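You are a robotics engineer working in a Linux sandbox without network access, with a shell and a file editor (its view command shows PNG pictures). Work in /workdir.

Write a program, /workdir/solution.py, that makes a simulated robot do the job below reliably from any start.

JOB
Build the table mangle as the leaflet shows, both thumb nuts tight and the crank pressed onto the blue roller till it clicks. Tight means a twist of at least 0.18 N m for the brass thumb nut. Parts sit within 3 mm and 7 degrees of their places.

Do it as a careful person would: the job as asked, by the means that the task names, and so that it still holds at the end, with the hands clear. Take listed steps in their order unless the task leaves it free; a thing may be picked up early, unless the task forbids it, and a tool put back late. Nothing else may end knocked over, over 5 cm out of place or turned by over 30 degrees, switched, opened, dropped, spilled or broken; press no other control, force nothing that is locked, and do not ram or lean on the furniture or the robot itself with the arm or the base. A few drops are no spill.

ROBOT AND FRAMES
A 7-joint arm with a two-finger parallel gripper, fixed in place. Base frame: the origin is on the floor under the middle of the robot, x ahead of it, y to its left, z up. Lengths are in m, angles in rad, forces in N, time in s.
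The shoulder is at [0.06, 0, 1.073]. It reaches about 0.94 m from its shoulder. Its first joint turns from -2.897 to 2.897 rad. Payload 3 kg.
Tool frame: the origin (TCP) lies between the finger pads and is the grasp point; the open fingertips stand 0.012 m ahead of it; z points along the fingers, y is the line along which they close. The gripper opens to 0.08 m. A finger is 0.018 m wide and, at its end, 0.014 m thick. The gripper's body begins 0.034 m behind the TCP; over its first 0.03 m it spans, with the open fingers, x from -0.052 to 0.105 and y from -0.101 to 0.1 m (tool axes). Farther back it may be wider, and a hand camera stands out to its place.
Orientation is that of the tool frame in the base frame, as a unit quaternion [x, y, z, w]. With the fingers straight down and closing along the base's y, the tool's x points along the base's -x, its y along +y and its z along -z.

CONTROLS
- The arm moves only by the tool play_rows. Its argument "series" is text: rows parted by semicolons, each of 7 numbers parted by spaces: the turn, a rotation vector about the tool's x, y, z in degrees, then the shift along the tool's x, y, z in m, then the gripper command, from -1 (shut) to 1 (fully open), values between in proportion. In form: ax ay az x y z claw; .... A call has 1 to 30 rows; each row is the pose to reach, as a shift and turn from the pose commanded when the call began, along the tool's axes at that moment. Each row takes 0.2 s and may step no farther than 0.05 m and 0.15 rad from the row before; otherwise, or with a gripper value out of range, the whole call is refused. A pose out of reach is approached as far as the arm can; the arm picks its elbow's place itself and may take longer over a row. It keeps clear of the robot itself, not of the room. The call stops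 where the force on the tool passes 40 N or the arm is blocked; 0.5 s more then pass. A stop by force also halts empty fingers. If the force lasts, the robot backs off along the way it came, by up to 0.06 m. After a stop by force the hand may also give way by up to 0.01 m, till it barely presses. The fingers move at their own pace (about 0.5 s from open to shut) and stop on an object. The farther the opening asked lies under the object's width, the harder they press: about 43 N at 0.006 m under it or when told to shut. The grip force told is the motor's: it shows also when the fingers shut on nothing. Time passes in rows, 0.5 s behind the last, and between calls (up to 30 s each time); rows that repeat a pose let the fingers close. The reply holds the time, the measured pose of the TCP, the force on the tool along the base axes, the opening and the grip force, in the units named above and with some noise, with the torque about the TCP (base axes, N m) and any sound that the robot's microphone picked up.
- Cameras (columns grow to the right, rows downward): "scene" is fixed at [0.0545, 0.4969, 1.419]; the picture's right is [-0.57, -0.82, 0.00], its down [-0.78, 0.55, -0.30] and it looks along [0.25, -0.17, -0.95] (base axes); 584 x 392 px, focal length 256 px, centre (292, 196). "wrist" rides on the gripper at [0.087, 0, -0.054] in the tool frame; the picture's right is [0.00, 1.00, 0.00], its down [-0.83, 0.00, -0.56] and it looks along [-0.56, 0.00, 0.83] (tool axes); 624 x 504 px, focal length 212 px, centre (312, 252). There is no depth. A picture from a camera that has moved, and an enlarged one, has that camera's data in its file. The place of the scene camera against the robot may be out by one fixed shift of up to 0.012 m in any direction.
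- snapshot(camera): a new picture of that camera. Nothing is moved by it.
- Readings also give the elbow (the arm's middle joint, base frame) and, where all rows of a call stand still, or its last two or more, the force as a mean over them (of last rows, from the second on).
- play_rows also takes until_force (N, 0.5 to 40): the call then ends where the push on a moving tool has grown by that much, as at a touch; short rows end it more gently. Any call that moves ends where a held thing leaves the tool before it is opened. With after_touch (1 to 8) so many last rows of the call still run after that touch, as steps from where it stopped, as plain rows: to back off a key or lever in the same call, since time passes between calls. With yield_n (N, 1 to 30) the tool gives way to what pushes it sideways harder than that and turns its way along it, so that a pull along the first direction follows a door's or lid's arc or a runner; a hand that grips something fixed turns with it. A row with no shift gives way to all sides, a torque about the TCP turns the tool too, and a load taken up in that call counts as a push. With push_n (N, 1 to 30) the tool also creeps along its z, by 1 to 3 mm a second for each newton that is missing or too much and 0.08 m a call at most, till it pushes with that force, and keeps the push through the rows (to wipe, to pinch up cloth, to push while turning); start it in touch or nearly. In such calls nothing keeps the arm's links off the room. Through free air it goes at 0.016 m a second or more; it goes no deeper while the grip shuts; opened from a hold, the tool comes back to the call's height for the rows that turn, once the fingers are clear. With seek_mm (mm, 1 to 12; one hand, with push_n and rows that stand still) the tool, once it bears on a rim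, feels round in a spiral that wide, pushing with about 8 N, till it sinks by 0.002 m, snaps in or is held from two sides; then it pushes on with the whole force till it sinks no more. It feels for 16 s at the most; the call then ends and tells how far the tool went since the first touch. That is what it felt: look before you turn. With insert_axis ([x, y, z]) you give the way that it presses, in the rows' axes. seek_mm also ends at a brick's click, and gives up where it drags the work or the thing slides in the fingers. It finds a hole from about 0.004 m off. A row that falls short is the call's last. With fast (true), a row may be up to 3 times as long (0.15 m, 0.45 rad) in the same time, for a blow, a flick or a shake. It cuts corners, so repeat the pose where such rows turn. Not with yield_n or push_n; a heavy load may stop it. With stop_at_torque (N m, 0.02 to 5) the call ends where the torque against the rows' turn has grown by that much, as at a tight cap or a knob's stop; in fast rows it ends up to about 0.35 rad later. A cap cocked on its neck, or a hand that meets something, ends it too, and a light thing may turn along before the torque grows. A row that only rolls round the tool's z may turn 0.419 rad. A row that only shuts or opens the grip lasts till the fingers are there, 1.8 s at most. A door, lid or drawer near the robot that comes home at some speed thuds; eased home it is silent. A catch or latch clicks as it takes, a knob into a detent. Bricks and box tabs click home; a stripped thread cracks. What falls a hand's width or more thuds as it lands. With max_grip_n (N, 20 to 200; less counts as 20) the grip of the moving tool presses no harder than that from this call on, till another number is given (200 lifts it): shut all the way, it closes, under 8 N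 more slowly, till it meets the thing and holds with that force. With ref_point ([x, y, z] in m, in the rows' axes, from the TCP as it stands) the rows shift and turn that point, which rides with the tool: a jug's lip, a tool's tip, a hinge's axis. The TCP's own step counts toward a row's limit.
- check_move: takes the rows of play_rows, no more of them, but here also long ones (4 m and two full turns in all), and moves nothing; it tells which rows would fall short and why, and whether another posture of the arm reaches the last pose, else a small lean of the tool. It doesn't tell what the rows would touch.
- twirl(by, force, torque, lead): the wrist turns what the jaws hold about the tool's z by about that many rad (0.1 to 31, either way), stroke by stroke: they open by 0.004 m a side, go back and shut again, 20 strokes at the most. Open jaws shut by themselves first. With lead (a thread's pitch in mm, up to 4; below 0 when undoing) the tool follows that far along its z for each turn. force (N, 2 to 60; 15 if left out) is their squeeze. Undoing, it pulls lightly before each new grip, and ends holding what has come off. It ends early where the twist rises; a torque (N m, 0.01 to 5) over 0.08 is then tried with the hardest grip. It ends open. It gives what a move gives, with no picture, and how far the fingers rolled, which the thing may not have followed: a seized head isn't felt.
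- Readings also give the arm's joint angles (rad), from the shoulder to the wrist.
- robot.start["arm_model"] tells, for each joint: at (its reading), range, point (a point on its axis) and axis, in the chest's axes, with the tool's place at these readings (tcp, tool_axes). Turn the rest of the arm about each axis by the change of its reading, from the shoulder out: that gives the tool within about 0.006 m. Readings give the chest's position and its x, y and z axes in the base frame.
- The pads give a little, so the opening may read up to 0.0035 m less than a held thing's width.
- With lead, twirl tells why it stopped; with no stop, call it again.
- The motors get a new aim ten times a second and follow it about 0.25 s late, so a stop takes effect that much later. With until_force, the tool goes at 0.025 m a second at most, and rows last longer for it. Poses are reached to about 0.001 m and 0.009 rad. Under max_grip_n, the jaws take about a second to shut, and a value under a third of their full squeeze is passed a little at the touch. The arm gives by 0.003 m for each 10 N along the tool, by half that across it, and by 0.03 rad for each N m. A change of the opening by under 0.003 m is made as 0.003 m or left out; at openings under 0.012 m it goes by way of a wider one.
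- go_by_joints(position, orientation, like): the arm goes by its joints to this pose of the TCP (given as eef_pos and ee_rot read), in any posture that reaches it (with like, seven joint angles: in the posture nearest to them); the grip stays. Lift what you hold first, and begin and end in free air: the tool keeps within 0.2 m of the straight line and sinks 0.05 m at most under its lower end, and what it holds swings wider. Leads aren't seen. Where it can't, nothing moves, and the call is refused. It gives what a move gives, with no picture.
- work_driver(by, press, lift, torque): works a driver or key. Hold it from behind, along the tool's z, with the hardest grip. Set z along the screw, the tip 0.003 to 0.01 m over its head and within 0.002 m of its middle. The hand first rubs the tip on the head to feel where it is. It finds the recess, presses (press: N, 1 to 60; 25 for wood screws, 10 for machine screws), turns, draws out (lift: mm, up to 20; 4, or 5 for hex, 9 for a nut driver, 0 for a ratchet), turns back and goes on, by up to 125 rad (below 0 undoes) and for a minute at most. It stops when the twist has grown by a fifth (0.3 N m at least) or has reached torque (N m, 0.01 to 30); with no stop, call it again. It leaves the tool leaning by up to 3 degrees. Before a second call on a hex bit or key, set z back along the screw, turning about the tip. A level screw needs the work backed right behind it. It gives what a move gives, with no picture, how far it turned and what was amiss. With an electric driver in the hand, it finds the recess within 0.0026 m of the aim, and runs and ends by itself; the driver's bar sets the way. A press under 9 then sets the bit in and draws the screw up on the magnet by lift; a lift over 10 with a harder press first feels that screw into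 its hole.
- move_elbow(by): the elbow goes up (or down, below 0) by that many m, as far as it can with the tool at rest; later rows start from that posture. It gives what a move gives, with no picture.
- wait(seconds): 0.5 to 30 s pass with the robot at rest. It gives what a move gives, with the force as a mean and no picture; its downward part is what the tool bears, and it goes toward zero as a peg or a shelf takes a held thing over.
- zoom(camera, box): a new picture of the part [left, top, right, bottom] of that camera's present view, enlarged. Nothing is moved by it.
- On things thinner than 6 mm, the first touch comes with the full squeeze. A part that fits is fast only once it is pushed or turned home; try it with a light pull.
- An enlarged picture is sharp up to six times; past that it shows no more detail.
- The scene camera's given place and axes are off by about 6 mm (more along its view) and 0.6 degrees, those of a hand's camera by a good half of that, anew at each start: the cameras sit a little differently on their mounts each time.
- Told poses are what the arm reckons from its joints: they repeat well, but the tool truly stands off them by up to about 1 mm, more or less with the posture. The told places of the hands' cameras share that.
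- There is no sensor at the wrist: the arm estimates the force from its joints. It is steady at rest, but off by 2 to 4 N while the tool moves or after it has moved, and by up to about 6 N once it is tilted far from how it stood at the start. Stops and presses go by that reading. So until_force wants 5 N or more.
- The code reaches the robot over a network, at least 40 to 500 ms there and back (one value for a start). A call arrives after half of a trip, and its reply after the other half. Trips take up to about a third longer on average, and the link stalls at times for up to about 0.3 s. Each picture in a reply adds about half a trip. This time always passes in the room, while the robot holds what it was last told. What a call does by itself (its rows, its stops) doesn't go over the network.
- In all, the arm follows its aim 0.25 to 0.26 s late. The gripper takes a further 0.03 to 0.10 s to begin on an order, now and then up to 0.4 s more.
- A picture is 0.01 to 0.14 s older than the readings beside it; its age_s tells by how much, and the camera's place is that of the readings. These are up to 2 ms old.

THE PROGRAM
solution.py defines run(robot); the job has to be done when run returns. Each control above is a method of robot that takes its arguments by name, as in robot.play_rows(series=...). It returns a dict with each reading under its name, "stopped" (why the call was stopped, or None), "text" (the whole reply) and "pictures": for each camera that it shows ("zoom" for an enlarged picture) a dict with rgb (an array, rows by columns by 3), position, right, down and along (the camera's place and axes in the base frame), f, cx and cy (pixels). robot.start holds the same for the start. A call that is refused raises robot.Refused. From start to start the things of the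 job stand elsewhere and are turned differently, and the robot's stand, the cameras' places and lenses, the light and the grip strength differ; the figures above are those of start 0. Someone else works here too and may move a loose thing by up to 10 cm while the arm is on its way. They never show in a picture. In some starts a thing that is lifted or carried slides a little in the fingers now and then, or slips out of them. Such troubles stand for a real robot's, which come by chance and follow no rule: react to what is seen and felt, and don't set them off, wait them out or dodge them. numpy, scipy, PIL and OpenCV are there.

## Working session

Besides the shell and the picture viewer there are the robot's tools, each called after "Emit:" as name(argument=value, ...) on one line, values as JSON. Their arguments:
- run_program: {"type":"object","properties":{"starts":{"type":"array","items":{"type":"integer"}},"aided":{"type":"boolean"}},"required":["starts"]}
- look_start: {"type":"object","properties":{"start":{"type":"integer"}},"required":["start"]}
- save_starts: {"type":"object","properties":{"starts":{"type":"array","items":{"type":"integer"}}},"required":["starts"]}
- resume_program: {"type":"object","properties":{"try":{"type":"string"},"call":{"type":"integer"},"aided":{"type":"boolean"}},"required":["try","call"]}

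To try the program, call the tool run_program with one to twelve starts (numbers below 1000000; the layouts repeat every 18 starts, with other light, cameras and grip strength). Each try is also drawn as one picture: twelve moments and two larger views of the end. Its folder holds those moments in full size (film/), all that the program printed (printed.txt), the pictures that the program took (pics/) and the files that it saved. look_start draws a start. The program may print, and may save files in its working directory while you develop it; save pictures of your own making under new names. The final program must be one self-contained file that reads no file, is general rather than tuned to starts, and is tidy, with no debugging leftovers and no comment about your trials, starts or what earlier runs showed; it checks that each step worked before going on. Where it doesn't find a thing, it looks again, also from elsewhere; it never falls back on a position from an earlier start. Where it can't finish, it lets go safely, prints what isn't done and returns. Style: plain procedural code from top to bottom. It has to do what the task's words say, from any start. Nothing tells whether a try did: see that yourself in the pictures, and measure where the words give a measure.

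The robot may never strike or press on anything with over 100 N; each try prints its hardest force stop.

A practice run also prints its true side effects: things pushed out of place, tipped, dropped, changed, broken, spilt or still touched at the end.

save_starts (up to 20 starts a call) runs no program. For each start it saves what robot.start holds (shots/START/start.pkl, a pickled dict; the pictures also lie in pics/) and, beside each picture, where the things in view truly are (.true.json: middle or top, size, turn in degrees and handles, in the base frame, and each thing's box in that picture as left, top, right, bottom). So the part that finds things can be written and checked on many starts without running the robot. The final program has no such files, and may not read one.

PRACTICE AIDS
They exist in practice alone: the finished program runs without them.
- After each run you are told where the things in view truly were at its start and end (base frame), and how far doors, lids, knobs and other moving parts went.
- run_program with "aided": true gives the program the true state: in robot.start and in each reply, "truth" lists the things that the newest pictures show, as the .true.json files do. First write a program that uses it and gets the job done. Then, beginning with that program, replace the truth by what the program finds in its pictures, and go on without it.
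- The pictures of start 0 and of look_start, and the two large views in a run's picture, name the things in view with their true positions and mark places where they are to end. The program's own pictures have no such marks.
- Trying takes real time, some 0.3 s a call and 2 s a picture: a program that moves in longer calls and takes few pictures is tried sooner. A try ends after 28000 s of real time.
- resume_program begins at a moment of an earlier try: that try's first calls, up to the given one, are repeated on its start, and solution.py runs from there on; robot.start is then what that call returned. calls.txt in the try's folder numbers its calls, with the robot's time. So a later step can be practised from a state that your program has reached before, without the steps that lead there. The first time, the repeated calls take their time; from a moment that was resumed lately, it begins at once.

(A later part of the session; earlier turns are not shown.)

```bash
cd /workdir && cat src/80_build.py dev/devlib.py
```

```text
# ---------------------------------------------------------------- putting parts in

TIGHT = 0.18
TWO_WAYS = [np.eye(4), turn(Z, 180)]
ANY_WAY = [turn(Z, yaw) for yaw in range(0, 360, 15)]


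def frame_from_here(marks, frame):
    """The frame's pose as the hand's camera sees it round the marks, free of the arm's own errors."""
    view = photo(apply(state.frame, marks * MM), 6)
    screens = placed(state.built) + [(SHAPES[state.held.name], view.tool @ state.held.T)]
    T, share, _ = fit(FRAME, frame, [view], trust(0.7, 0.1), (2.5, 2, 1.5, 1, 0.7, 0.7), screens)
    centre = pose(marks.mean(0) * MM); log('frame here %.2f' % share, g6(inv(state.frame) @ T @ centre, centre)); show(view, FRAME, T)  # dev
    return T if share > 0.4 else frame


def bring_near(step):
    """Carries the held part to where its way in begins, or in front of that, and makes sure of how it lies in the hand.
    Gives the tool's poses at the seat and at the beginning of the way in, both counted from the frame."""
    held = state.held
    for _ in range(4):
        seat, room = seat_for(held.T, held.width, step)
        log('seat room %.1f' % room)  # dev
        if room < 0.5:
            held.tries += 1
            raise Trouble("the hand has no room to put the %s in as it holds it" % step.name)
        seat = seat @ inv(held.T)
        ways_in = [shift(z=mm) @ pose(-step.way * (step.depth + STAND_OFF) * MM) @ seat for mm in range(0, 61, 15)]
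        front = state.frame @ shift(y=-step.aside)
        way_in = next((tool for tool in ways_in if not step.aside or free_room(front @ tool) > 5), ways_in[-1])
        carry_to(front @ way_in, [state.frame @ way_in, state.frame @ seat])
        before = held.T
        look_in_hand()
        if max(distance(before, held.T)) < 2:
            return seat @ before @ inv(held.T), way_in @ before @ inv(held.T)
    raise Trouble("the %s keeps sliding in the fingers" % step.name)


def line_up(step):
    """Brings the held part to its way in and measures it against the frame; gives the tool's pose at the seat."""
    state.held.tries += 1
    seat, way_in = bring_near(step)
    x, _, z = step.place[:3, 3] / MM
    marks = box((x - 15, x + 15), (-30, 30), (90, 160)) if x else box((-110, 110), (-30, 30), (10, 160))
    frame = state.frame
    if step.aside:
        frame = frame_from_here(marks if z > 50 else box((-110, 110), (-70, 0), (10, 60)), frame)
        move(frame @ shift(y=-step.aside) @ way_in)
        state.way_back = -frame[:3, 1], state.aim
        if feel(frame @ way_in, frame[:3, 1], 7, 25) > 2:
            raise Trouble("the %s met something in front of its place" % step.name)
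    state.way_back = -state.frame[:3, :3] @ step.way, state.aim
    return frame_from_here(marks, frame) @ seat


def work_in(seated, step, enough):
    """Feels the held part along its way to the seat till it is within so many millimetres. Where it catches, it is
    tried a little to each side, first to the side that it is pushed to."""
    way = state.frame[:3, :3] @ step.way
    sides = np.array([Y, np.cross(step.way, Y)]) @ state.frame[:3, :3].T
    beyond = 0 if step.early else 1.5
    for k, aside in enumerate([(0, 0), (1, 0), (-1, 0), (1.8, 0), (0, 1), (0, -1), (-1.8, 0)]):
        goal = pose((aside @ sides + beyond * way) * MM) @ seated
        if k:
            move(pose(-way * (left + 5) * MM) @ goal, step=5)
        left = feel(goal, way, step.force, max(12, step.depth / 5))
        if left - beyond < enough:
            log('WENT IN', step.name, k, ((aside @ sides) @ state.frame[:3, :3]).round(1), 'tool x', (state.aim[:3, 0] @ state.frame[:3, :3]).round(1)) if k else None  # dev
            return
        if not k:
            sides *= np.where(sides @ state.force < 0, -1, 1)[:, None]
        move(pose(-way * (left + 5) * MM) @ goal, step=10)
    raise Trouble("the %s did not go in" % step.name)


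def lower_in(step):
    """Lets the held part down into its place and leaves it there."""
    work_in(line_up(step), step, 2)
    shelf = step.name == "feed shelf"
    state.built.append(Part(step.name, raised(let_go(5 if shelf else 3).T, -step.early)))
    if shelf:
        back_out(45)
    draw_back()


def twist_after_turn():
    """Turns the tool on clockwise by a little, and gives the twist about the vertical that the arm then feels."""
    play([state.aim @ turn(Z, 4)] * 2)
    return state.reply["ft_torque"][2]


def tighten(over_nut):
    """Twirls the nut under the tool down its stud, then turns it on with the hardest grip till it bears a twist
    well over that asked for. The jaws open right then, before they ride over the nut's corners and push it back."""
    for _ in range(3):
        for _ in range(4):
            reply = note(state.robot.twirl(by=31, torque=0.3, lead=1))
            state.aim, state.opening = state.tool, state.width
            log('twirl', reply['stopped'], reply.get('fingers rolled'), on_board(state.tool[:3, 3]))  # dev
            if reply["stopped"]:
                break
        move(pose(over_nut, state.aim[:3, :3]) @ turn(Z, np.clip(np.degrees(-0.5 - state.joints[6]), -170, 170)), step=2)
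        idle = np.mean([twist_after_turn() for _ in range(6)][1:])
        set_opening(0)
        twists = []
        while len(twists) < 24 and (len(twists) < 3 or np.mean(twists[-3:]) < 1.6 * TIGHT):
            twists.append(twist_after_turn() - idle)
        log('TWIST idle %.2f' % idle, np.round(twists, 2), 'w %.1f' % state.width, state.heard)  # dev
        set_opening(37)
        if np.mean(twists[-3:]) >= 1.6 * TIGHT:
            return True
    return False


def screw_on(step):
    """Sets the held nut on its stud, searching round where it meets the stud's tip, and turns it till it is tight."""
    seated = line_up(step)
    if feel(seated, -Z, 8) > 1.5:
        play([state.aim] * 2, push_n=8, seek_mm=3)
        log('seek', state.reply['stopped'], g6(inv(state.frame) @ state.tool, inv(state.frame) @ seated))  # dev
    if (state.tool - seated)[2, 3] > 4 * MM:
        raise Trouble("the thumb nut did not go onto its stud")
    state.built.append(Part(step.name, raised(state.tool @ state.held.T, -step.early)))
    state.held = None
    if not tighten(at_height(state.tool, seated[2, 3] - (step.early - 0.5) * MM)[:3, 3]):
        state.faults.append("a thumb nut did not get tight")
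    draw_back()


def press_on(step):
    """Slides the held crank onto the blue roller's shaft and presses till it clicks. The roller, which gives way
    to the push, is drawn back to the middle, and the crank is left to sink till it hangs."""
    seated = line_up(step)
    way = state.frame[:3, :3] @ step.way
    state.heard = ""
    work_in(seated, step, 3)
    for _ in range(16):
        if "snap" in state.heard or "click" in state.heard:
            break
        play([pose(way * MM) @ state.aim] * 2)
        log('press', on_board(state.tool[:3, 3]), state.force @ state.frame[:3, :3], state.heard)  # dev
    else:
        raise Trouble("the crank did not click")
    state.built.append(Part(step.name, seated @ state.held.T))
    state.held, width = None, state.held.width
    play(line(state.aim, pose(way * ((seated - state.aim)[:3, 3] @ way)) @ state.aim, 2))
    set_opening(width + 6)
    back_out(60)
    note(state.robot.wait(seconds=25))


# ---------------------------------------------------------------- the leaflet's steps

def step_for(name, place, turns, depth, fasten=lower_in, early=0, way=-Z, lean=40, aside=0, force=11):
    """A step: the part's place in the frame, its like turns there, and how far before it the way in begins. The part
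    is let go early by so much, and comes to its way in level from the front, from so far aside."""
    seats = [pose(-way * early * MM) @ place @ T for T in turns]
    return SimpleNamespace(name=name, place=place, seats=seats, depth=depth, fasten=fasten, early=early, way=way,
                           lean=lean, aside=aside, force=force)


STEPS = [
    step_for("gutter", shift(z=12), TWO_WAYS, 16, early=1, aside=75),
    *[step_for("brass bearing", shift(s * UPRIGHT_X, 0, 30), TWO_WAYS, 38, early=67) for s in ENDS],
    step_for("plain roller", shift(z=51), TWO_WAYS, 95),
    step_for("blue roller", shift(z=89), TWO_WAYS[:1], 57),
    *[step_for("black bearing", shift(s * UPRIGHT_X, 0, 96), TWO_WAYS, 39) for s in ENDS],
    *[step_for("spring", shift(s * UPRIGHT_X, 0, 110), ANY_WAY, 25) for s in ENDS],
    step_for("top bar", shift(z=POST_TOP), TWO_WAYS, 26, aside=70),
    *[step_for("thumb nut", shift(s * UPRIGHT_X, -s * STUD_Y, 142), ANY_WAY, 11, screw_on, early=6, lean=2) for s in ENDS],
    step_for("crank", shift(124.5, 0, 89), [np.eye(4), turn(X, 180)], 18, press_on, way=-X, force=8),
    step_for("feed shelf", shift(0, -52, 12), TWO_WAYS, 18, lean=70, aside=48, force=8),
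]


def measure(part, step):
    """Looks how a part sits in the frame. Gives its offset from its place in the frame's millimetres and how many
    degrees it is askew, or None where it does not show there."""
    views = [None]
    for _ in range(2):
        views = look_at(centre_of(part), radius_of(part.name) + (22 if part.name in SMALL else 0), part, views[0])
        frame = follow_frame(views, (4, 3, 2, 1.5, 1, 0.7), 2)
        seen = frame @ inv(state.frame)
        screens = [(FRAME, frame)] + [(SHAPES[other.name], seen @ other.T) for other in state.built if other is not part]
        guesses, belief = [seen @ part.T, frame @ step.place], trust(2, 3)
        if part.name == "crank":
            guesses = [frame @ step.place @ turn(X, angle) for angle in range(-180, 1, 10)]
        elif part.name.endswith("roller"):
            guesses = [frame @ shift(x) @ step.place for x in (-3, 0, 3)]
        elif part.name == "spring":
            guesses, belief = [frame @ shift(z=z) @ step.place for z in (0, 10)], trust((2, 2, 0.03), 3)
        T, share, _ = best_fit(SHAPES[part.name], guesses, views, belief, (3, 2, 1.5, 1, 0.7, 0.5), screens)
        built_log(part, step, inv(frame) @ T, share, views, T, frame)  # dev
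        if share > 0.45:
            part.T = inv(seen) @ T
            return offset_of(inv(frame) @ T, step)
    return None


def offset_of(T, step):
    point = middle_of(step.name) * (step.name != "crank")
    axes = [0] if step.name == "crank" or step.name.endswith("roller") else [2] if len(step.seats) > 2 else [0, 2]
    askew = max(np.degrees(np.arccos(min(1, abs(T[:3, k] @ step.place[:3, k])))) for k in axes)
    return (apply(T, point) - apply(step.place, point)) / MM, askew


def slide_roller(part, mm):
    """Slides a roller along its axis, holding it by its body, or by the crank's hub once that is on."""
    by_hub = any(other.name == "crank" for other in state.built)
    z, width = on_board(part.T[:3, 3])[2], 22 if by_hub else 38
    places = [(-31, 0, 0), (31, 180, 0), (-39, 0, -8), (39, 180, -8)]
    if by_hub:
        places = [(127.5 - mm, yaw, tilt) for yaw, tilt in ((180, 22), (180, 28), (0, -28), (0, -34))]
    tools = [state.frame @ shift(x, 0, z + 3 * by_hub) @ pointing_down(yaw, tilt) for x, yaw, tilt in places]
    tools = [tool for tool in tools if in_reach(tool, tool @ shift(z=-HOVER))]
    tool = max(tools, key=lambda tool: least_room(PALM, tool, standing()), default=None)
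    if tool is None or least_room(PALM, tool, standing()) < 0:
        raise Trouble("the hand cannot get at the %s" % part.name)
    state.opening = width + 12
    travel(tool @ shift(z=-1.5 * HOVER), [tool])
    close_on(tool, -tool[:3, 2], width)
    move(pose(state.frame[:3, 0] * mm * MM) @ state.aim, step=1)
    set_opening(width + 12)
    draw_back()


def centre_roller(number):
    """A roller has play along its axis and can creep; this keeps it in the middle."""
    part, step = state.built[number], STEPS[number]
    for _ in range(3):
        found = measure(part, step)
        if found is None or abs(found[0][0]) < 1.3:
            return
        log('CENTRE', part.name, found[0])  # dev
        slide_roller(part, -found[0][0])


def confirm(number):
    """Checks that a step's part sits in its place. One that does not, or turns up elsewhere, counts as loose again."""
    part, step = state.built[number], STEPS[number]
    if step.name.endswith("roller"):
        centre_roller(number)
    found = measure(part, step)
    if sits_well(found, 2.8) or step.fasten is not lower_in:
        return
    lacking = missing().count(step.name)
    state.built.remove(part)
    if found:
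        state.loose.append(part)
    else:
        survey()
        if missing().count(step.name) > lacking:
            return state.built.append(part)
    raise Trouble("the %s does not sit as it should" % step.name)


def sits_well(found, mm):
    return found is not None and np.linalg.norm(found[0]) < mm and found[1] < 7


def after_slip(step):
    """A part that slipped out right over its place may have fallen into it, and is looked for there first."""
    part, state.slipped = state.slipped, None
    place = state.frame @ step.place
    if part.name == step.name and np.linalg.norm((part.T - place)[:2, 3]) < 12 * MM:
        if step.fasten is lower_in:
            state.built.append(Part(step.name, place))
        elif step.fasten is screw_on:
            state.loose.append(Part(step.name, raised(place, step.early)))


def carry_out(number):
    """One step of the leaflet, tried again where something goes wrong."""
    step = STEPS[number]
    checkpoint(); log('=====', number, step.name)  # dev
    for _ in range(8):
        try:
            draw_back()
            if state.slipped:
                after_slip(step)
            if len(state.built) == number:
                if state.held and (state.held.tries > 1 or state.held.name != step.name):
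                    put_down()
                if not state.held:
                    if step.name == "black bearing":
                        centre_roller(BLUE_ROLLER)
                    fetch(step)
                step.fasten(step)
            return confirm(number)
        except (Trouble, state.robot.Refused) as trouble:
            print("Trying again: %s." % trouble)
            log('TROUBLE', trouble); checkpoint()  # dev
    raise Trouble("the %s could not be fitted" % step.name)


BLUE_ROLLER = 4


def inspect():
    """A last look at all that is built."""
    centre_roller(BLUE_ROLLER)
    for part, step in zip(state.built, STEPS):
        if not sits_well(measure(part, step), 3):
            state.faults.append("the %s may not sit in its place" % step.name)


def clear_hand():
    """Sets down what is still held and takes the hand well away."""
    draw_back()
    if state.held:
        put_down()
    state.opening = FULL_OPENING
    travel(state.board @ shift(0, -170, 280) @ pointing_down(-90))


def begin(robot):
    arm = {key: np.array(value) for key, value in robot.start["arm_model"].items()}
    arm["chest"] = np.array(robot.start["chest position"])
    vars(state).update(robot=robot, arm=arm, shoulder=arm["chest"] + arm["point"][0], mount=np.eye(4),
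                       focal=robot.start["pictures"]["wrist"]["f"], opening=FULL_OPENING, heard="", way_back=None,
                       built=[], loose=[], leaflet=[], held=None, faults=[], surveys=0, unfound=None, slipped=None)
    note(robot.start)
    state.aim = state.tool


def run(robot):
    robot = Spy(robot)  # dev
    resume(robot) if CP else None  # dev
    if not CP:  # dev
        begin(robot)
    try:
        if not CP:  # dev
            find_frame()
        for number in range(len(state.built), len(STEPS)):
            carry_out(number)
        inspect()
    except (Trouble, robot.Refused) as trouble:
        state.faults.append(str(trouble))
    try:
        if state.leaflet:
            clear_hand()
    except (Trouble, robot.Refused) as trouble:
        state.faults.append(str(trouble))
    if len(state.built) < len(STEPS):
        state.faults.append("still to be fitted: " + ", ".join(step.name for step in STEPS[len(state.built):]))
    print("Not done: %s." % "; ".join(state.faults) if state.faults else "The mangle is built.")
    report()  # dev

# ---- dev helpers
import json, os, time
np.set_printoptions(precision=2, suppress=True, linewidth=190)
TRUTH = []; CP = None
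NAME = {'mangle gutter':'gutter','drive roller':'blue roller','coil spring':'spring','mangle top bar':'top bar','brass thumb nut':'thumb nut','black roller crank':'crank'}
def g6(A, B): d = gap(A, B); return np.r_[d[:3] / MM, np.degrees(d[3:])].round(1)
def log(*a):
    with open('log.txt', 'a') as f: print('[%d]' % getattr(state, 'calls', 0), *a, file=f)
def show(view, shape, T, back=0):
    im = view.rgb[:, :, ::-1].copy()
    if shape is not None:
        for p in edge_points(SHAPES[shape] if isinstance(shape, str) else shape, T, view, view.screens)[1]:
            cv2.circle(im, tuple(int(round(x * 8)) for x in p - .5), 7, (0, 255, 0), -1, cv2.LINE_AA, 3)
    cv2.imwrite('s%03d.jpg' % (state.calls - back), im)
def keep_view(v, name, **extra):
    cv2.imwrite(name + '.png', v.rgb[:, :, ::-1])
    json.dump(dict(position=v.told[:3,3].tolist(), right=v.told[:3,0].tolist(), down=v.told[:3,1].tolist(), along=v.told[:3,2].tolist(), f=v.f, cx=v.centre[0], cy=v.centre[1], width=state.width, **extra), open(name + '.json', 'w'))
def keep_views(views, name):
    for i, v in enumerate(views): keep_view(v, '%s%03d_%d' % (name, state.calls, i))
    checkpoint(quiet=True)
def checkpoint(quiet=False):
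    import pickle
    d = {k: getattr(state, k) for k in ('mount','frame','aim','opening','focal','arm','shoulder','grey','calls','way_back','faults','surveys','unfound','slipped','joints','leaflet','board') if hasattr(state, k)}
    d.update(built=[(p.name, p.T) for p in state.built], loose=[(p.name, p.T) for p in state.loose], held=state.held, truth=TRUTH)
    pickle.dump(d, open('cp%03d.pkl' % state.calls, 'wb'))
    if not quiet: log('CHECKPOINT cpu %.0f' % time.process_time())
def nearest_truth(p, name=None):
    ts = [t for t in TRUTH if t['call'] >= state.calls - 2 and t['n'] in SHAPES and name in (None, t['n'])]
    return min(ts, key=lambda t: np.linalg.norm(t['centre'] - p)) if ts else None
def seen_log(best, score, spot, views):
    p = centre_of(best) if best else spot; t = nearest_truth(p)
    log('match', best and best.name, '%.2f' % score, on_board(p).round(), best and 'lean %.0f' % lean_of(best.name, best.T), t and 'truth %s T%d %s' % (t['n'], t['tilt'], ((p - t['centre']) / MM).round(1)))
    show(views[1], best and best.name, best and best.T)
    if not best or score < .7 or (t and t['n'] != best.name): keep_views(views, 'close')
def built_log(part, step, rel, share, views, T, frame):
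    t = nearest_truth(centre_of(part), part.name); o = offset_of(rel, step); F = [u for u in TRUTH if 'frame' in u['n']]
    tr = ''
    if t and F:
        R = state.frame[:3, :3]; tr = 'truth %s T%d' % ((((np.array(t['centre']) - F[0]['centre']) @ R) / MM + [0, -9, 79] - apply(step.place, middle_of(part.name)) / MM).round(1), t['tilt'])
    log('SITS %s %.2f' % (part.name, share), o[0].round(1), '%.1f' % o[1], tr, 'frame', g6(inv(state.frame) @ frame @ step.place, step.place)[:3]); show(views[1], part.name, T)
    if share < .6: keep_views(views, 'sits')
class Spy:
    def __init__(s, r): s.r = r; s.start = r.start; s.Refused = r.Refused; state.calls = 0; s.eat(r.start)
    def eat(s, rep):
        for t in rep.get('truth') or []:
            n = NAME.get(t['name'], t['name'])
            TRUTH[:] = [u for u in TRUTH if not (u['n'] == n and (n not in SMALL or np.linalg.norm(np.subtract(u['centre'], t['centre'])) < .01))] + [dict(t, n=n, call=state.calls)]
        return rep
    def __getattr__(s, n):
        def f(**k):
            state.calls += 1; rep = s.eat(getattr(s.r, n)(**k))
            with open('replies.txt', 'a') as g: print(state.calls, n, {a: b for a, b in k.items() if a != 'series'}, rep['text'].replace('\n', ' | ') if n != 'zoom' else '', file=g)
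            if n != 'zoom':
                tail = rep['text'].split('chest axes')[-1].partition('\n')[2].replace('\n', ' | ')
                if tail and n != 'twirl' and not ('until_force' in k and tail.startswith('stopped in row') and 'grown' in tail and 'heard' not in tail): log('   TEXT', tail[:200])
            return rep
        return f
def resume(robot):
    import pickle, base64
    d = pickle.loads(base64.b64decode(CP))
    vars(state).update(robot=robot, heard='', unfound=None, slipped=None); note(robot.start)
    TRUTH[:] = d.pop('truth', TRUTH); d.pop('joints', None)
    for k, v in d.items(): setattr(state, k, [Part(*p) for p in v] if k in ('built', 'loose') else v)
def report():
    log('END', state.faults, 'cpu %.0f' % time.process_time(), 't', state.reply['t'])
```

```bash
cd /workdir && cat dev/ed.py dev/lg.sh dev/resume.sh dev/build.sh; grep -E "frame here|SITS|=====|WENT|MOVED" runs/033_start58/log.txt | cut -c1-170
```

```text
def sub(path, old, new, count=1):
    path = '/workdir/src/' + [f for f in __import__('os').listdir('/workdir/src') if f.startswith(path)][0]
    s = open(path).read()
    assert old in s, (path, old)
    open(path, 'w').write(s.replace(old, new, count))
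def cut(path, first, last, new):
    path = '/workdir/src/' + [f for f in __import__('os').listdir('/workdir/src') if f.startswith(path)][0]
    s = open(path).read(); a = s.index(first); b = s.index(last, a) if last else len(s)
    open(path, 'w').write(s[:a] + new + s[b:])
#!/bin/sh
# usage: lg.sh rundir first last : log lines of calls first..last without the noise
awk -v a=${2:-0} -v b=${3:-99999} '{n=substr($1,2)+0} n>=a&&n<=b' /workdir/runs/$1/log.txt | grep -v "^\[[0-9]*\]    \(still\|brass\|black\|spring\|thumb\|crank\|gutter\|plain\|blue\|top\|feed\)\|CHECKPOINT\|TEXT stopped in row [0-9]*: the force on the tool changed" | sed 's/stopped in row .*tool  /STOP /' | cut -c1-${4:-170}
#!/bin/sh
# usage: resume.sh checkpoint.pkl extra.py
cd /workdir; cp="$1"; shift; cat src/[0-8]*.py dev/devlib.py "$@" > solution.py; echo "CP = '$(base64 -w0 $cp)'" >> solution.py; python -c "import solution"
#!/bin/sh
cd /workdir; cat src/[0-8]*.py dev/devlib.py "$@" > solution.py; python -c "import solution"; python -m pyflakes solution.py 2>/dev/null | grep -v "imported but"
[12] ===== 0 gutter
[73] frame here 0.80 [ 0.5  0.  -0.9 -0.   0.  -0. ]
[79] frame here 0.87 [ 0.9 -0.5 -0.1 -0.1  0.1 -0. ]
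[88] SITS gutter 0.96 [ 1.3 -0.7  0.4] 2.7 truth [-0.  -0.5  0.7] T0 frame [ 0.3 -0.4 -0.5]
[88] ===== 1 brass bearing
[119] frame here 0.81 [ 0.  -0.   0.6  0.1  0.1 -0. ]
[130] SITS brass bearing 0.86 [-0.7 -0.5 -0. ] 0.8 truth [-1.8 -0.7 -0.9] T0 frame [-0.1 -0.5 -0.1]
[130] ===== 2 brass bearing
[145] frame here 0.86 [ 0.2 -0.6  0.4 -0.1 -0.1  0. ]
[157] SITS brass bearing 0.90 [ 0.1 -0.2  0.2] 0.8 truth [-1.  -0.4 -0.9] T0 frame [-0.4 -0.6 -0.5]
[157] ===== 3 plain roller
[174] frame here 0.77 [-0.2 -0.4  0.8  0.1 -0.   0. ]
[187] SITS plain roller 0.92 [-0.6 -0.2 -0.3] 0.1 truth [-0.7  0.2 -0. ] T90 frame [-0.  -0.2  0.1]
[191] SITS plain roller 0.92 [-0.6 -0.   0.1] 0.1 truth [-0.7  0.2 -0. ] T90 frame [ 0.1 -0.5  0.2]
[191] ===== 4 blue roller
[208] frame here 0.85 [-0.  -0.3  0.3 -0.  -0.  -0.1]
[221] SITS blue roller 0.84 [-0.4  0.4 -1.4] 0.1 truth [-1.1  0.2 -0. ] T90 frame [ 0.2 -0.2 -0.1]
[225] SITS blue roller 0.86 [-0.5  0.2 -0.7] 0.3 truth [-1.1  0.2 -0. ] T90 frame [ 0.2 -0.2  0.1]
[225] ===== 5 black bearing
[229] SITS blue roller 0.84 [-0.5  0.2 -0.8] 0.2 truth [-1.1  0.2 -0. ] T90 frame [ 0.2 -0.3 -0. ]
[244] frame here 0.86 [ 0.2  0.2 -0.1 -0.   0.  -0. ]
[255] SITS black bearing 0.97 [ 0.4 -0.6 -0.9] 4.4 truth [-0.4 -0.7 -0. ] T5 frame [-0.1 -0.1  0.2]
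[255] ===== 6 black bearing
[259] SITS blue roller 0.90 [-2.9  0.4 -0.8] 0.2 truth [-3.2  0.9 -0. ] T90 frame [-0.3 -0.3  0.3]
[271] SITS blue roller 0.89 [ 2.   0.3 -0.8] 0.2 truth [ 1.   0.9 -0. ] T90 frame [ 0.1 -0.3 -0.1]
[282] SITS blue roller 0.87 [ 0.  -0.3 -0.6] 0.1 truth [-1.1  0.2 -0. ] T90 frame [ 0.2 -0.2  0.1]
[297] frame here 0.90 [ 0.4 -0.4  0.2  0.  -0.1 -0. ]
[308] SITS black bearing 0.93 [-0.7  0.2 -0.8] 2.8 truth [-1.   1.1  0. ] T3 frame [-0.1 -0.7  0.5]
[308] ===== 7 spring
[340] frame here 0.77 [ 0.1 -0.   0.6  0.   0.  -0. ]
[350] SITS spring 0.60 [ 0.1  1.  -0. ] 3.8 truth [ 0.3  2.9 -0. ] T2 frame [-0.1 -0.3  0.6]
[350] ===== 8 spring
[385] frame here 0.86 [-0.  -0.7  0.3  0.  -0.  -0. ]
[393] WENT IN spring 1 [-0. -1. -0.] tool x [-0.   1.  -0.3]
[399] SITS spring 0.48 [-0.3  1.1 -0. ] 3.6 truth [-1.   2.5  0. ] T5 frame [ 0.4 -1.   0. ]
[399] ===== 9 top bar
[414] frame here 0.79 [-0.1 -0.3  0.4 -0.  -0.   0. ]
[420] frame here 0.00 [-0.1 -0.3  0.4 -0.  -0.   0. ]
[430] SITS top bar 0.86 [-0.6  0.1  0.4] 1.0 truth [-1.4  0.9  0. ] T0 frame [-0.3  0.2 -0.4]
[430] ===== 10 thumb nut
[445] frame here 0.93 [-0.1  0.1  0.4 -0.   0.1  0. ]
[471] FRAME MOVED 0.60 [-1.2  1.8 -0.  -0.  -0.   0.7]
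[471] SITS thumb nut 0.96 [ 1.5 -1.   0.4] 0.5 truth [-0.8  1.  -0. ] T0 frame [-0.1 -0.2  0.1]
[471] ===== 11 thumb nut
[486] frame here 0.16 [-0.2  0.4  0.2 -0.  -0.   0. ]
[511] SITS thumb nut 0.92 [-0.2 -1.3 -0.1] 0.2 truth [-0.4 -0.6 -0. ] T0 frame [ 1.3 -2.5  1.1]
[511] ===== 12 crank
[525] frame here 0.00 [0. 0. 0. 0. 0. 0.]
[564] frame here 0.00 [0. 0. 0. 0. 0. 0.]
[623] frame here 0.00 [0. 0. 0. 0. 0. 0.]
[662] frame here 0.00 [0. 0. 0. 0. 0. 0.]
[721] frame here 0.00 [0. 0. 0. 0. 0. 0.]
[742] WENT IN crank 3 [-0.  -1.8 -0. ] tool x [-0.9  0.   0.4]
[752] SITS crank 0.49 [-1.1 -0.1 -1.1] 1.3 truth [ -1.5 -26.8 -28. ] T90 frame [-0.7  1.3  0.6]
[752] ===== 13 feed shelf
[782] frame here 0.56 [-0.4 -0.  -0.1  0.  -0.1  0.1]
[787] frame here 0.86 [-0.2 -0.2 -0.3  0.  -0.2  0.1]
[796] WENT IN feed shelf 1 [-0. -1. -0.] tool x [0.2 0.4 0.9]
[803] SITS feed shelf 0.87 [-0.5 -1.1 -1.6] 1.0 truth [ 0.3 -0.1  0. ] T0 frame [-0.8 -1.7  0.4]
[807] FRAME MOVED 0.73 [-1.9  0.2 -0.  -0.  -0.   0. ]
[807] SITS blue roller 0.84 [-2.6  0.6 -1.5] 0.3 truth [-2.5  0.2 -0. ] T90 frame [-0.  -0.  -0.1]
[818] SITS blue roller 0.89 [-0.6  0.3 -1.1] 0.3 truth [-1.1  0.2 -0. ] T90 frame [ 0.2 -0.3  0.1]
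[823] SITS gutter 0.89 [0.6 1.3 0.7] 0.4 truth [ 1.4 -0.5  0.7] T0 frame [-0.1 -0.8 -0.1]
[827] SITS brass bearing 0.90 [-0.7  0.3 -0.4] 1.0 truth [-0.4  0.8 -0.9] T0 frame [ 0.3 -0.7 -0.3]
[831] SITS brass bearing 0.80 [ 0.4  0.6 -0.2] 1.5 truth [ 1.1  0.3 -0.9] T0 frame [-0.7 -1.2  0.1]
[835] SITS plain roller 0.85 [-0.5 -0.1 -0.5] 0.3 truth [-0.  -0.5 -0. ] T90 frame [ 0.3 -1.1 -0.3]
[839] SITS blue roller 0.88 [-1.2  0.2 -0.6] 0.1 truth [-1.1  0.2 -0. ] T90 frame [-0.1 -1.3 -0.4]
[843] SITS black bearing 0.92 [ 0.6  0.4 -1.1] 4.7 truth [ 1.   0.8 -0. ] T5 frame [ 0.2 -0.6  0.3]
[847] SITS black bearing 0.91 [ 0.2  0.5 -1.1] 4.2 truth [ 0.4  1.  -0. ] T5 frame [-0.4 -0.5  0.9]
[852] SITS spring 0.77 [ 1.3  2.3 -0. ] 2.3 truth [ 1.7  2.9 -0. ] T5 frame [ 0.5 -0.3 -0.6]
[856] SITS spring 0.57 [-0.6  1.3 -0. ] 1.8 truth [-0.3  3.1 -0. ] T5 frame [-0.2 -0.6  0.5]
[860] SITS top bar 0.77 [-0.8  0.4  1.5] 0.4 truth [-0.7  0.2  0.1] T0 frame [-0.1 -0.1 -1. ]
[864] SITS thumb nut 0.93 [-0.3 -0.4  0.2] 0.5 truth [ 0.3 -0.1 -0. ] T0 frame [ 0.  -0.1  0.3]
[868] SITS thumb nut 0.96 [-0.1  0.  -0.4] 0.4 truth [ 0.4 -0.2 -0. ] T0 frame [ 0.  -0.4  0.9]
[872] SITS crank 0.79 [-1.6  0.4 -0.9] 0.5 truth [ -1.7 -26.5 -28. ] T90 frame [-0.4 -0.8  0.1]
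[876] SITS feed shelf 0.87 [ 0.2 -1.1 -0.6] 1.2 truth [ 0.8 -0.1  0. ] T0 frame [-0.3 -0.1 -0.4]
```

```bash
cd /workdir && cat dev/kin.py dev/kins.sh; ls runs/033_start58/*.pkl | tr '\n' ' '
```

```text
"""offline planning test: python dev/kin.py layout [seed] [drops]"""
exec(open('/workdir/dev/off.py').read())
import sys, traceback
L = int(sys.argv[1]); seed = int(sys.argv[2]) if len(sys.argv) > 2 else 0; drops = int(sys.argv[3]) if len(sys.argv) > 3 else 0
rng = np.random.default_rng(seed * 100 + L); LOG = []
def log(*a):
    s = ' '.join(map(str, a)); LOG.append(s)
    if os.environ.get('V'): print(s)
def settle(name, T):
    pts = SHAPES[name]['corners']; com = np.mean([s.mean(0) for s in SHAPES[name]['solids'][:1]], 0) if name in ('top bar', 'feed shelf', 'thumb nut') else middle_of(name)
    if name == 'black bearing': com = np.array([0, 0, .008])
    if name == 'crank': com = np.array([.022, .028, 0])
    eq = ConvexHull(pts).equations; d = -T[2, :3]
    for _ in range(30):
        t = -(eq[:, :3] @ com + eq[:, 3]) / np.maximum(eq[:, :3] @ d, 1e-9); d = eq[t.argmin(), :3]
    R = Rotation.align_vectors([-Z], [T[:3, :3] @ d])[0].as_matrix()
    T2 = pose(R=R) @ T
    if name.endswith('roller'): T2 = turn(Z, heading(T2[:, 0]))
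    if name == 'spring' and T2[2, 2] < -.5: T2 = T2 @ turn(X, 180)
    return resting(name, T2, apply(T, middle_of(name)))
S = pickle.load(open(f'/workdir/shots/{L}/start.pkl', 'rb'))
things = {}
for cam in 'scene', 'wrist':
    for t in json.load(open(f'/workdir/shots/{L}/pics/000_{cam}.true.json'))['things']: things[(t['name'], tuple(t['centre']))] = t
class Refused(Exception): pass
class Fake:
    start = S; Refused = Refused; w = None; n = 0
    def reply(s, T, q, width, **k):
        return dict({'eef_pos': T[:3, 3], 'ee_rot': Rotation.from_matrix(T[:3, :3]).as_quat(), 'joint angles': q, 'grip_width': width * MM, 'ft_force': [0, 0, 0], 'ft_torque': [0, 0, .5 * (state.opening == 0)], 'text': 'heard: snap\n' * (len(state.built) == 12 and not state.heard), 'stopped': None}, **k)
    def play_rows(s, series, **o):
        rows = [np.array(r.split(), float) for r in series.split(';')]; q = state.joints; T = state.aim
        for r in rows:
            T1 = state.aim @ pose(r[3:6], Rotation.from_rotvec(np.radians(r[:3])).as_matrix())
            mm, dg = distance(T, T1); assert mm < 50.01 and dg < 8.6, (mm, dg)
            q1, m = track([T1], q); s.n += 1
            if m < -0.0: log('!! LIMIT', q1.round(2), on_board(T1[:3, 3]).round()); return s.reply(T, q, state.width, text='out of reach')
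            q, T = q1, T1
            room = least_room(PALM, T, ground() + [(FRAME, state.frame)] + placed(state.built + state.loose))
            if room < 0.5: log('!! PALM %.1f' % room, on_board(T[:3, 3]).round())
            if state.held and drops and 'until_force' not in o and len(rows) > 2 and rng.random() < drops / 450:
                name = state.held.name; P = T @ state.held.T; h = on_board(P[:3, 3])[2]
                for _ in range(200):
                    spot = apply(P, middle_of(name)) + np.r_[rng.normal(0, (10 + h / 4 + _) * MM, 2), 0]
                    R = pose(R=Rotation.from_rotvec(rng.normal(0, min(h / 100, 2) * (1 if name in SMALL or name == 'crank' else .25), 3)).as_matrix()) @ P
                    Q = settle(name, pose(spot - R[:3, :3] @ middle_of(name), R[:3, :3]))
                    if least_room(SHAPES[name], Q, standing() + ground()[2:]) > -1 and on_board(spot)[1] > -300: break
                HIDDEN.append(Part(name, Q)); log('!  DROP', name, on_board(spot).round(), 'lean %.0f' % lean_of(name, Q))
                return s.reply(T, q, 0, stopped='left', text='left the tool')
        return s.reply(T, q, max(state.opening, s.w) if state.opening == 0 else state.opening)
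    def move_elbow(s, by): return s.reply(state.aim, elbow_up(state.aim)[0][0], state.width)
    def go_by_joints(s, position, orientation, like): log('!  SWING', np.round(like, 1), state.joints.round(1)); return s.reply(pose(position, Rotation.from_quat(orientation).as_matrix()), np.array(like), state.width)
    def wait(s, seconds): return s.reply(state.aim, state.joints, state.width)
    def twirl(s, **k): return s.reply(state.aim, state.joints, 38, stopped='twist')
robot = Fake(); begin(robot)
F = [t for t in things.values() if 'frame' in t['name']][0]
state.frame = state.board = pose([*F['centre'][:2], .729]) @ turn(Z, F['yaw']) @ shift(0, 9, 0)
state.leaflet = [(LEAFLET_STAND, state.board @ shift(40, 110, -9))]
HIDDEN = []
for t in things.values():
    n = NAME.get(t['name'], t['name'])
    if n not in SHAPES: continue
    R = turn(Z, t['yaw'] + 90 * n.endswith('roller'))
    if n == 'blue roller': R = state.frame @ turn(Z, 0); R = pose(R=R[:3, :3])
    if n == 'crank': R = turn(Z, t['yaw'] + 90 * seed) @ turn(X, 180 * (seed % 2))
    elif not n.endswith('roller'): R = R @ turn(X if n != 'top bar' else Y, t['tilt'])
    T = resting(n, R, np.array(t['centre'])); HIDDEN.append(Part(n, T))
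names = [s.name for s in STEPS]
for p in HIDDEN: names.remove(p.name)
for n in names:
    while True:
        T = resting(n, turn(Z, rng.uniform(0, 360)), apply(state.board, np.array([rng.uniform(-380, 100), rng.uniform(-260, -100), 0]) * MM))
        if least_room(SHAPES[n], T, placed(HIDDEN)) > 8: HIDDEN.append(Part(n, T)); break
def photo(*a): return SimpleNamespace(camera=state.tool @ CAMERA)
def find_frame(): glide(state.board @ shift(0, -60, 290) @ pointing_down(-90))
def survey():
    state.opening = 80; survey_views((0, -70, 70)[state.surveys % 3]); state.surveys += 1
    while HIDDEN:
        p = HIDDEN.pop()
        if p.name not in LARGE: look_at(centre_of(p), 36, needed=False)
        state.loose.append(p)
    state.unfound = missing()
def locate(part):
    look_at(centre_of(part), radius_of(part.name) + 10, part)
    if getattr(part, 'seen', 0) == 0 and part in PUT: part.T = settle(part.name, part.T); log('   lies', part.name, 'lean %.0f' % lean_of(part.name, part.T)); PUT.remove(part)
    return True
PUT = []; _put = put_down
def put_down(): _put(); PUT.append(state.loose[-1])
def check_again(part): return np.eye(4)
def look_in_hand(): pass
def frame_from_here(m, f): return f
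_close = close_on
def close_on(tool, back, width): robot.w = width; _close(tool, back, width)
def measure(part, step):
    if part.name == 'crank': part.T = state.frame @ step.place @ turn(X, -90)
    if part.name == 'brass bearing': part.T = state.frame @ step.place
    look_at(centre_of(part), radius_of(part.name) + (22 if part.name in SMALL else 0), part); return np.zeros(3), 0
def after_slip(step): state.slipped = None
def print(*a): log('PRINT', *a)
def checkpoint(*a):
    if 'DETOUR' in (LOG or [''])[-1] or 'TROUBLE' in (LOG or [''])[-1]:
        d = {k: getattr(state, k) for k in ('mount','frame','aim','opening','focal','arm','shoulder','way_back','faults','surveys','unfound','joints','leaflet','board')}
        d.update(built=[(p.name, p.T) for p in state.built], loose=[(p.name, p.T) for p in state.loose], held=state.held, goal=GOAL[-1])
        pickle.dump(d, open(f'/tmp/kin_{L}_{seed}.pkl', 'wb'))
        if sum('no clear way' in s or 'cannot get' in s or 'no free' in s for s in LOG if s.startswith('TROUBLE')) > 0: raise Exception('stuck ' + [s for s in LOG if s.startswith('=====')][-1])
GOAL = []; _travel = travel
def travel(g, *a): GOAL.append(g); _travel(g, *a)
import builtins; t0 = time.time()
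def log(*a):
    s = ' '.join(map(str, a)); LOG.append(s)
    if os.environ.get('V'): builtins.print(s)
try:
    find_frame()
    for k in range(len(STEPS)):
        carry_out(k)
        if k in (4, 12): slide_roller(state.built[4], 0.5)
    inspect(); clear_hand(); res = 'OK'
except Trouble as e: res = 'FAIL %s' % e
except Exception: res = 'CRASH ' + traceback.format_exc()[-(700 if 'stuck' not in traceback.format_exc()[-60:] else 45):].strip()
builtins.print('#', L, seed, res, 'rows', robot.n, 'cpu %.0f' % (time.time() - t0), 'detours', sum('DETOUR' in s for s in LOG), 'putdowns', [' '.join(s.split()[2:4]) for s in LOG if s.startswith('put down')],
    'seat', [float(s.split()[-1]) for s in LOG if s.startswith('seat room') and float(s.split()[-1]) < 4])
for s in [s for s in LOG if s.startswith('!') or s.startswith('TROUBLE') and 'slipped' not in s][:5]: builtins.print('     ', s[:150])
#!/bin/sh
# usage: kins.sh out seed drops layouts...
export OMP_NUM_THREADS=1 OPENBLAS_NUM_THREADS=1; out=$1; seed=$2; drops=$3; shift 3; cd /workdir
echo "$@" | tr ' ' '\n' | xargs -P 2 -I{} python dev/kin.py {} $seed $drops > $out 2>&1
runs/033_start58/cp012.pkl runs/033_start58/cp018.pkl runs/033_start58/cp054.pkl runs/033_start58/cp058.pkl runs/033_start58/cp088.pkl runs/033_start58/cp130.pkl runs/033_start58/cp157.pkl runs/033_start58/cp191.pkl runs/033_start58/cp225.pkl runs/033_start58/cp255.pkl runs/033_start58/cp308.pkl runs/033_start58/cp315.pkl runs/033_start58/cp321.pkl runs/033_start58/cp350.pkl runs/033_start58/cp357.pkl runs/033_start58/cp364.pkl runs/033_start58/cp368.pkl runs/033_start58/cp399.pkl runs/033_start58/cp430.pkl runs/033_start58/cp471.pkl runs/033_start58/cp511.pkl runs/033_start58/cp515.pkl runs/033_start58/cp560.pkl runs/033_start58/cp602.pkl runs/033_start58/cp658.pkl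 runs/033_start58/cp700.pkl runs/033_start58/cp752.pkl runs/033_start58/cp763.pkl runs/033_start58/cp856.pkl runs/033_start58/large.pkl 
```

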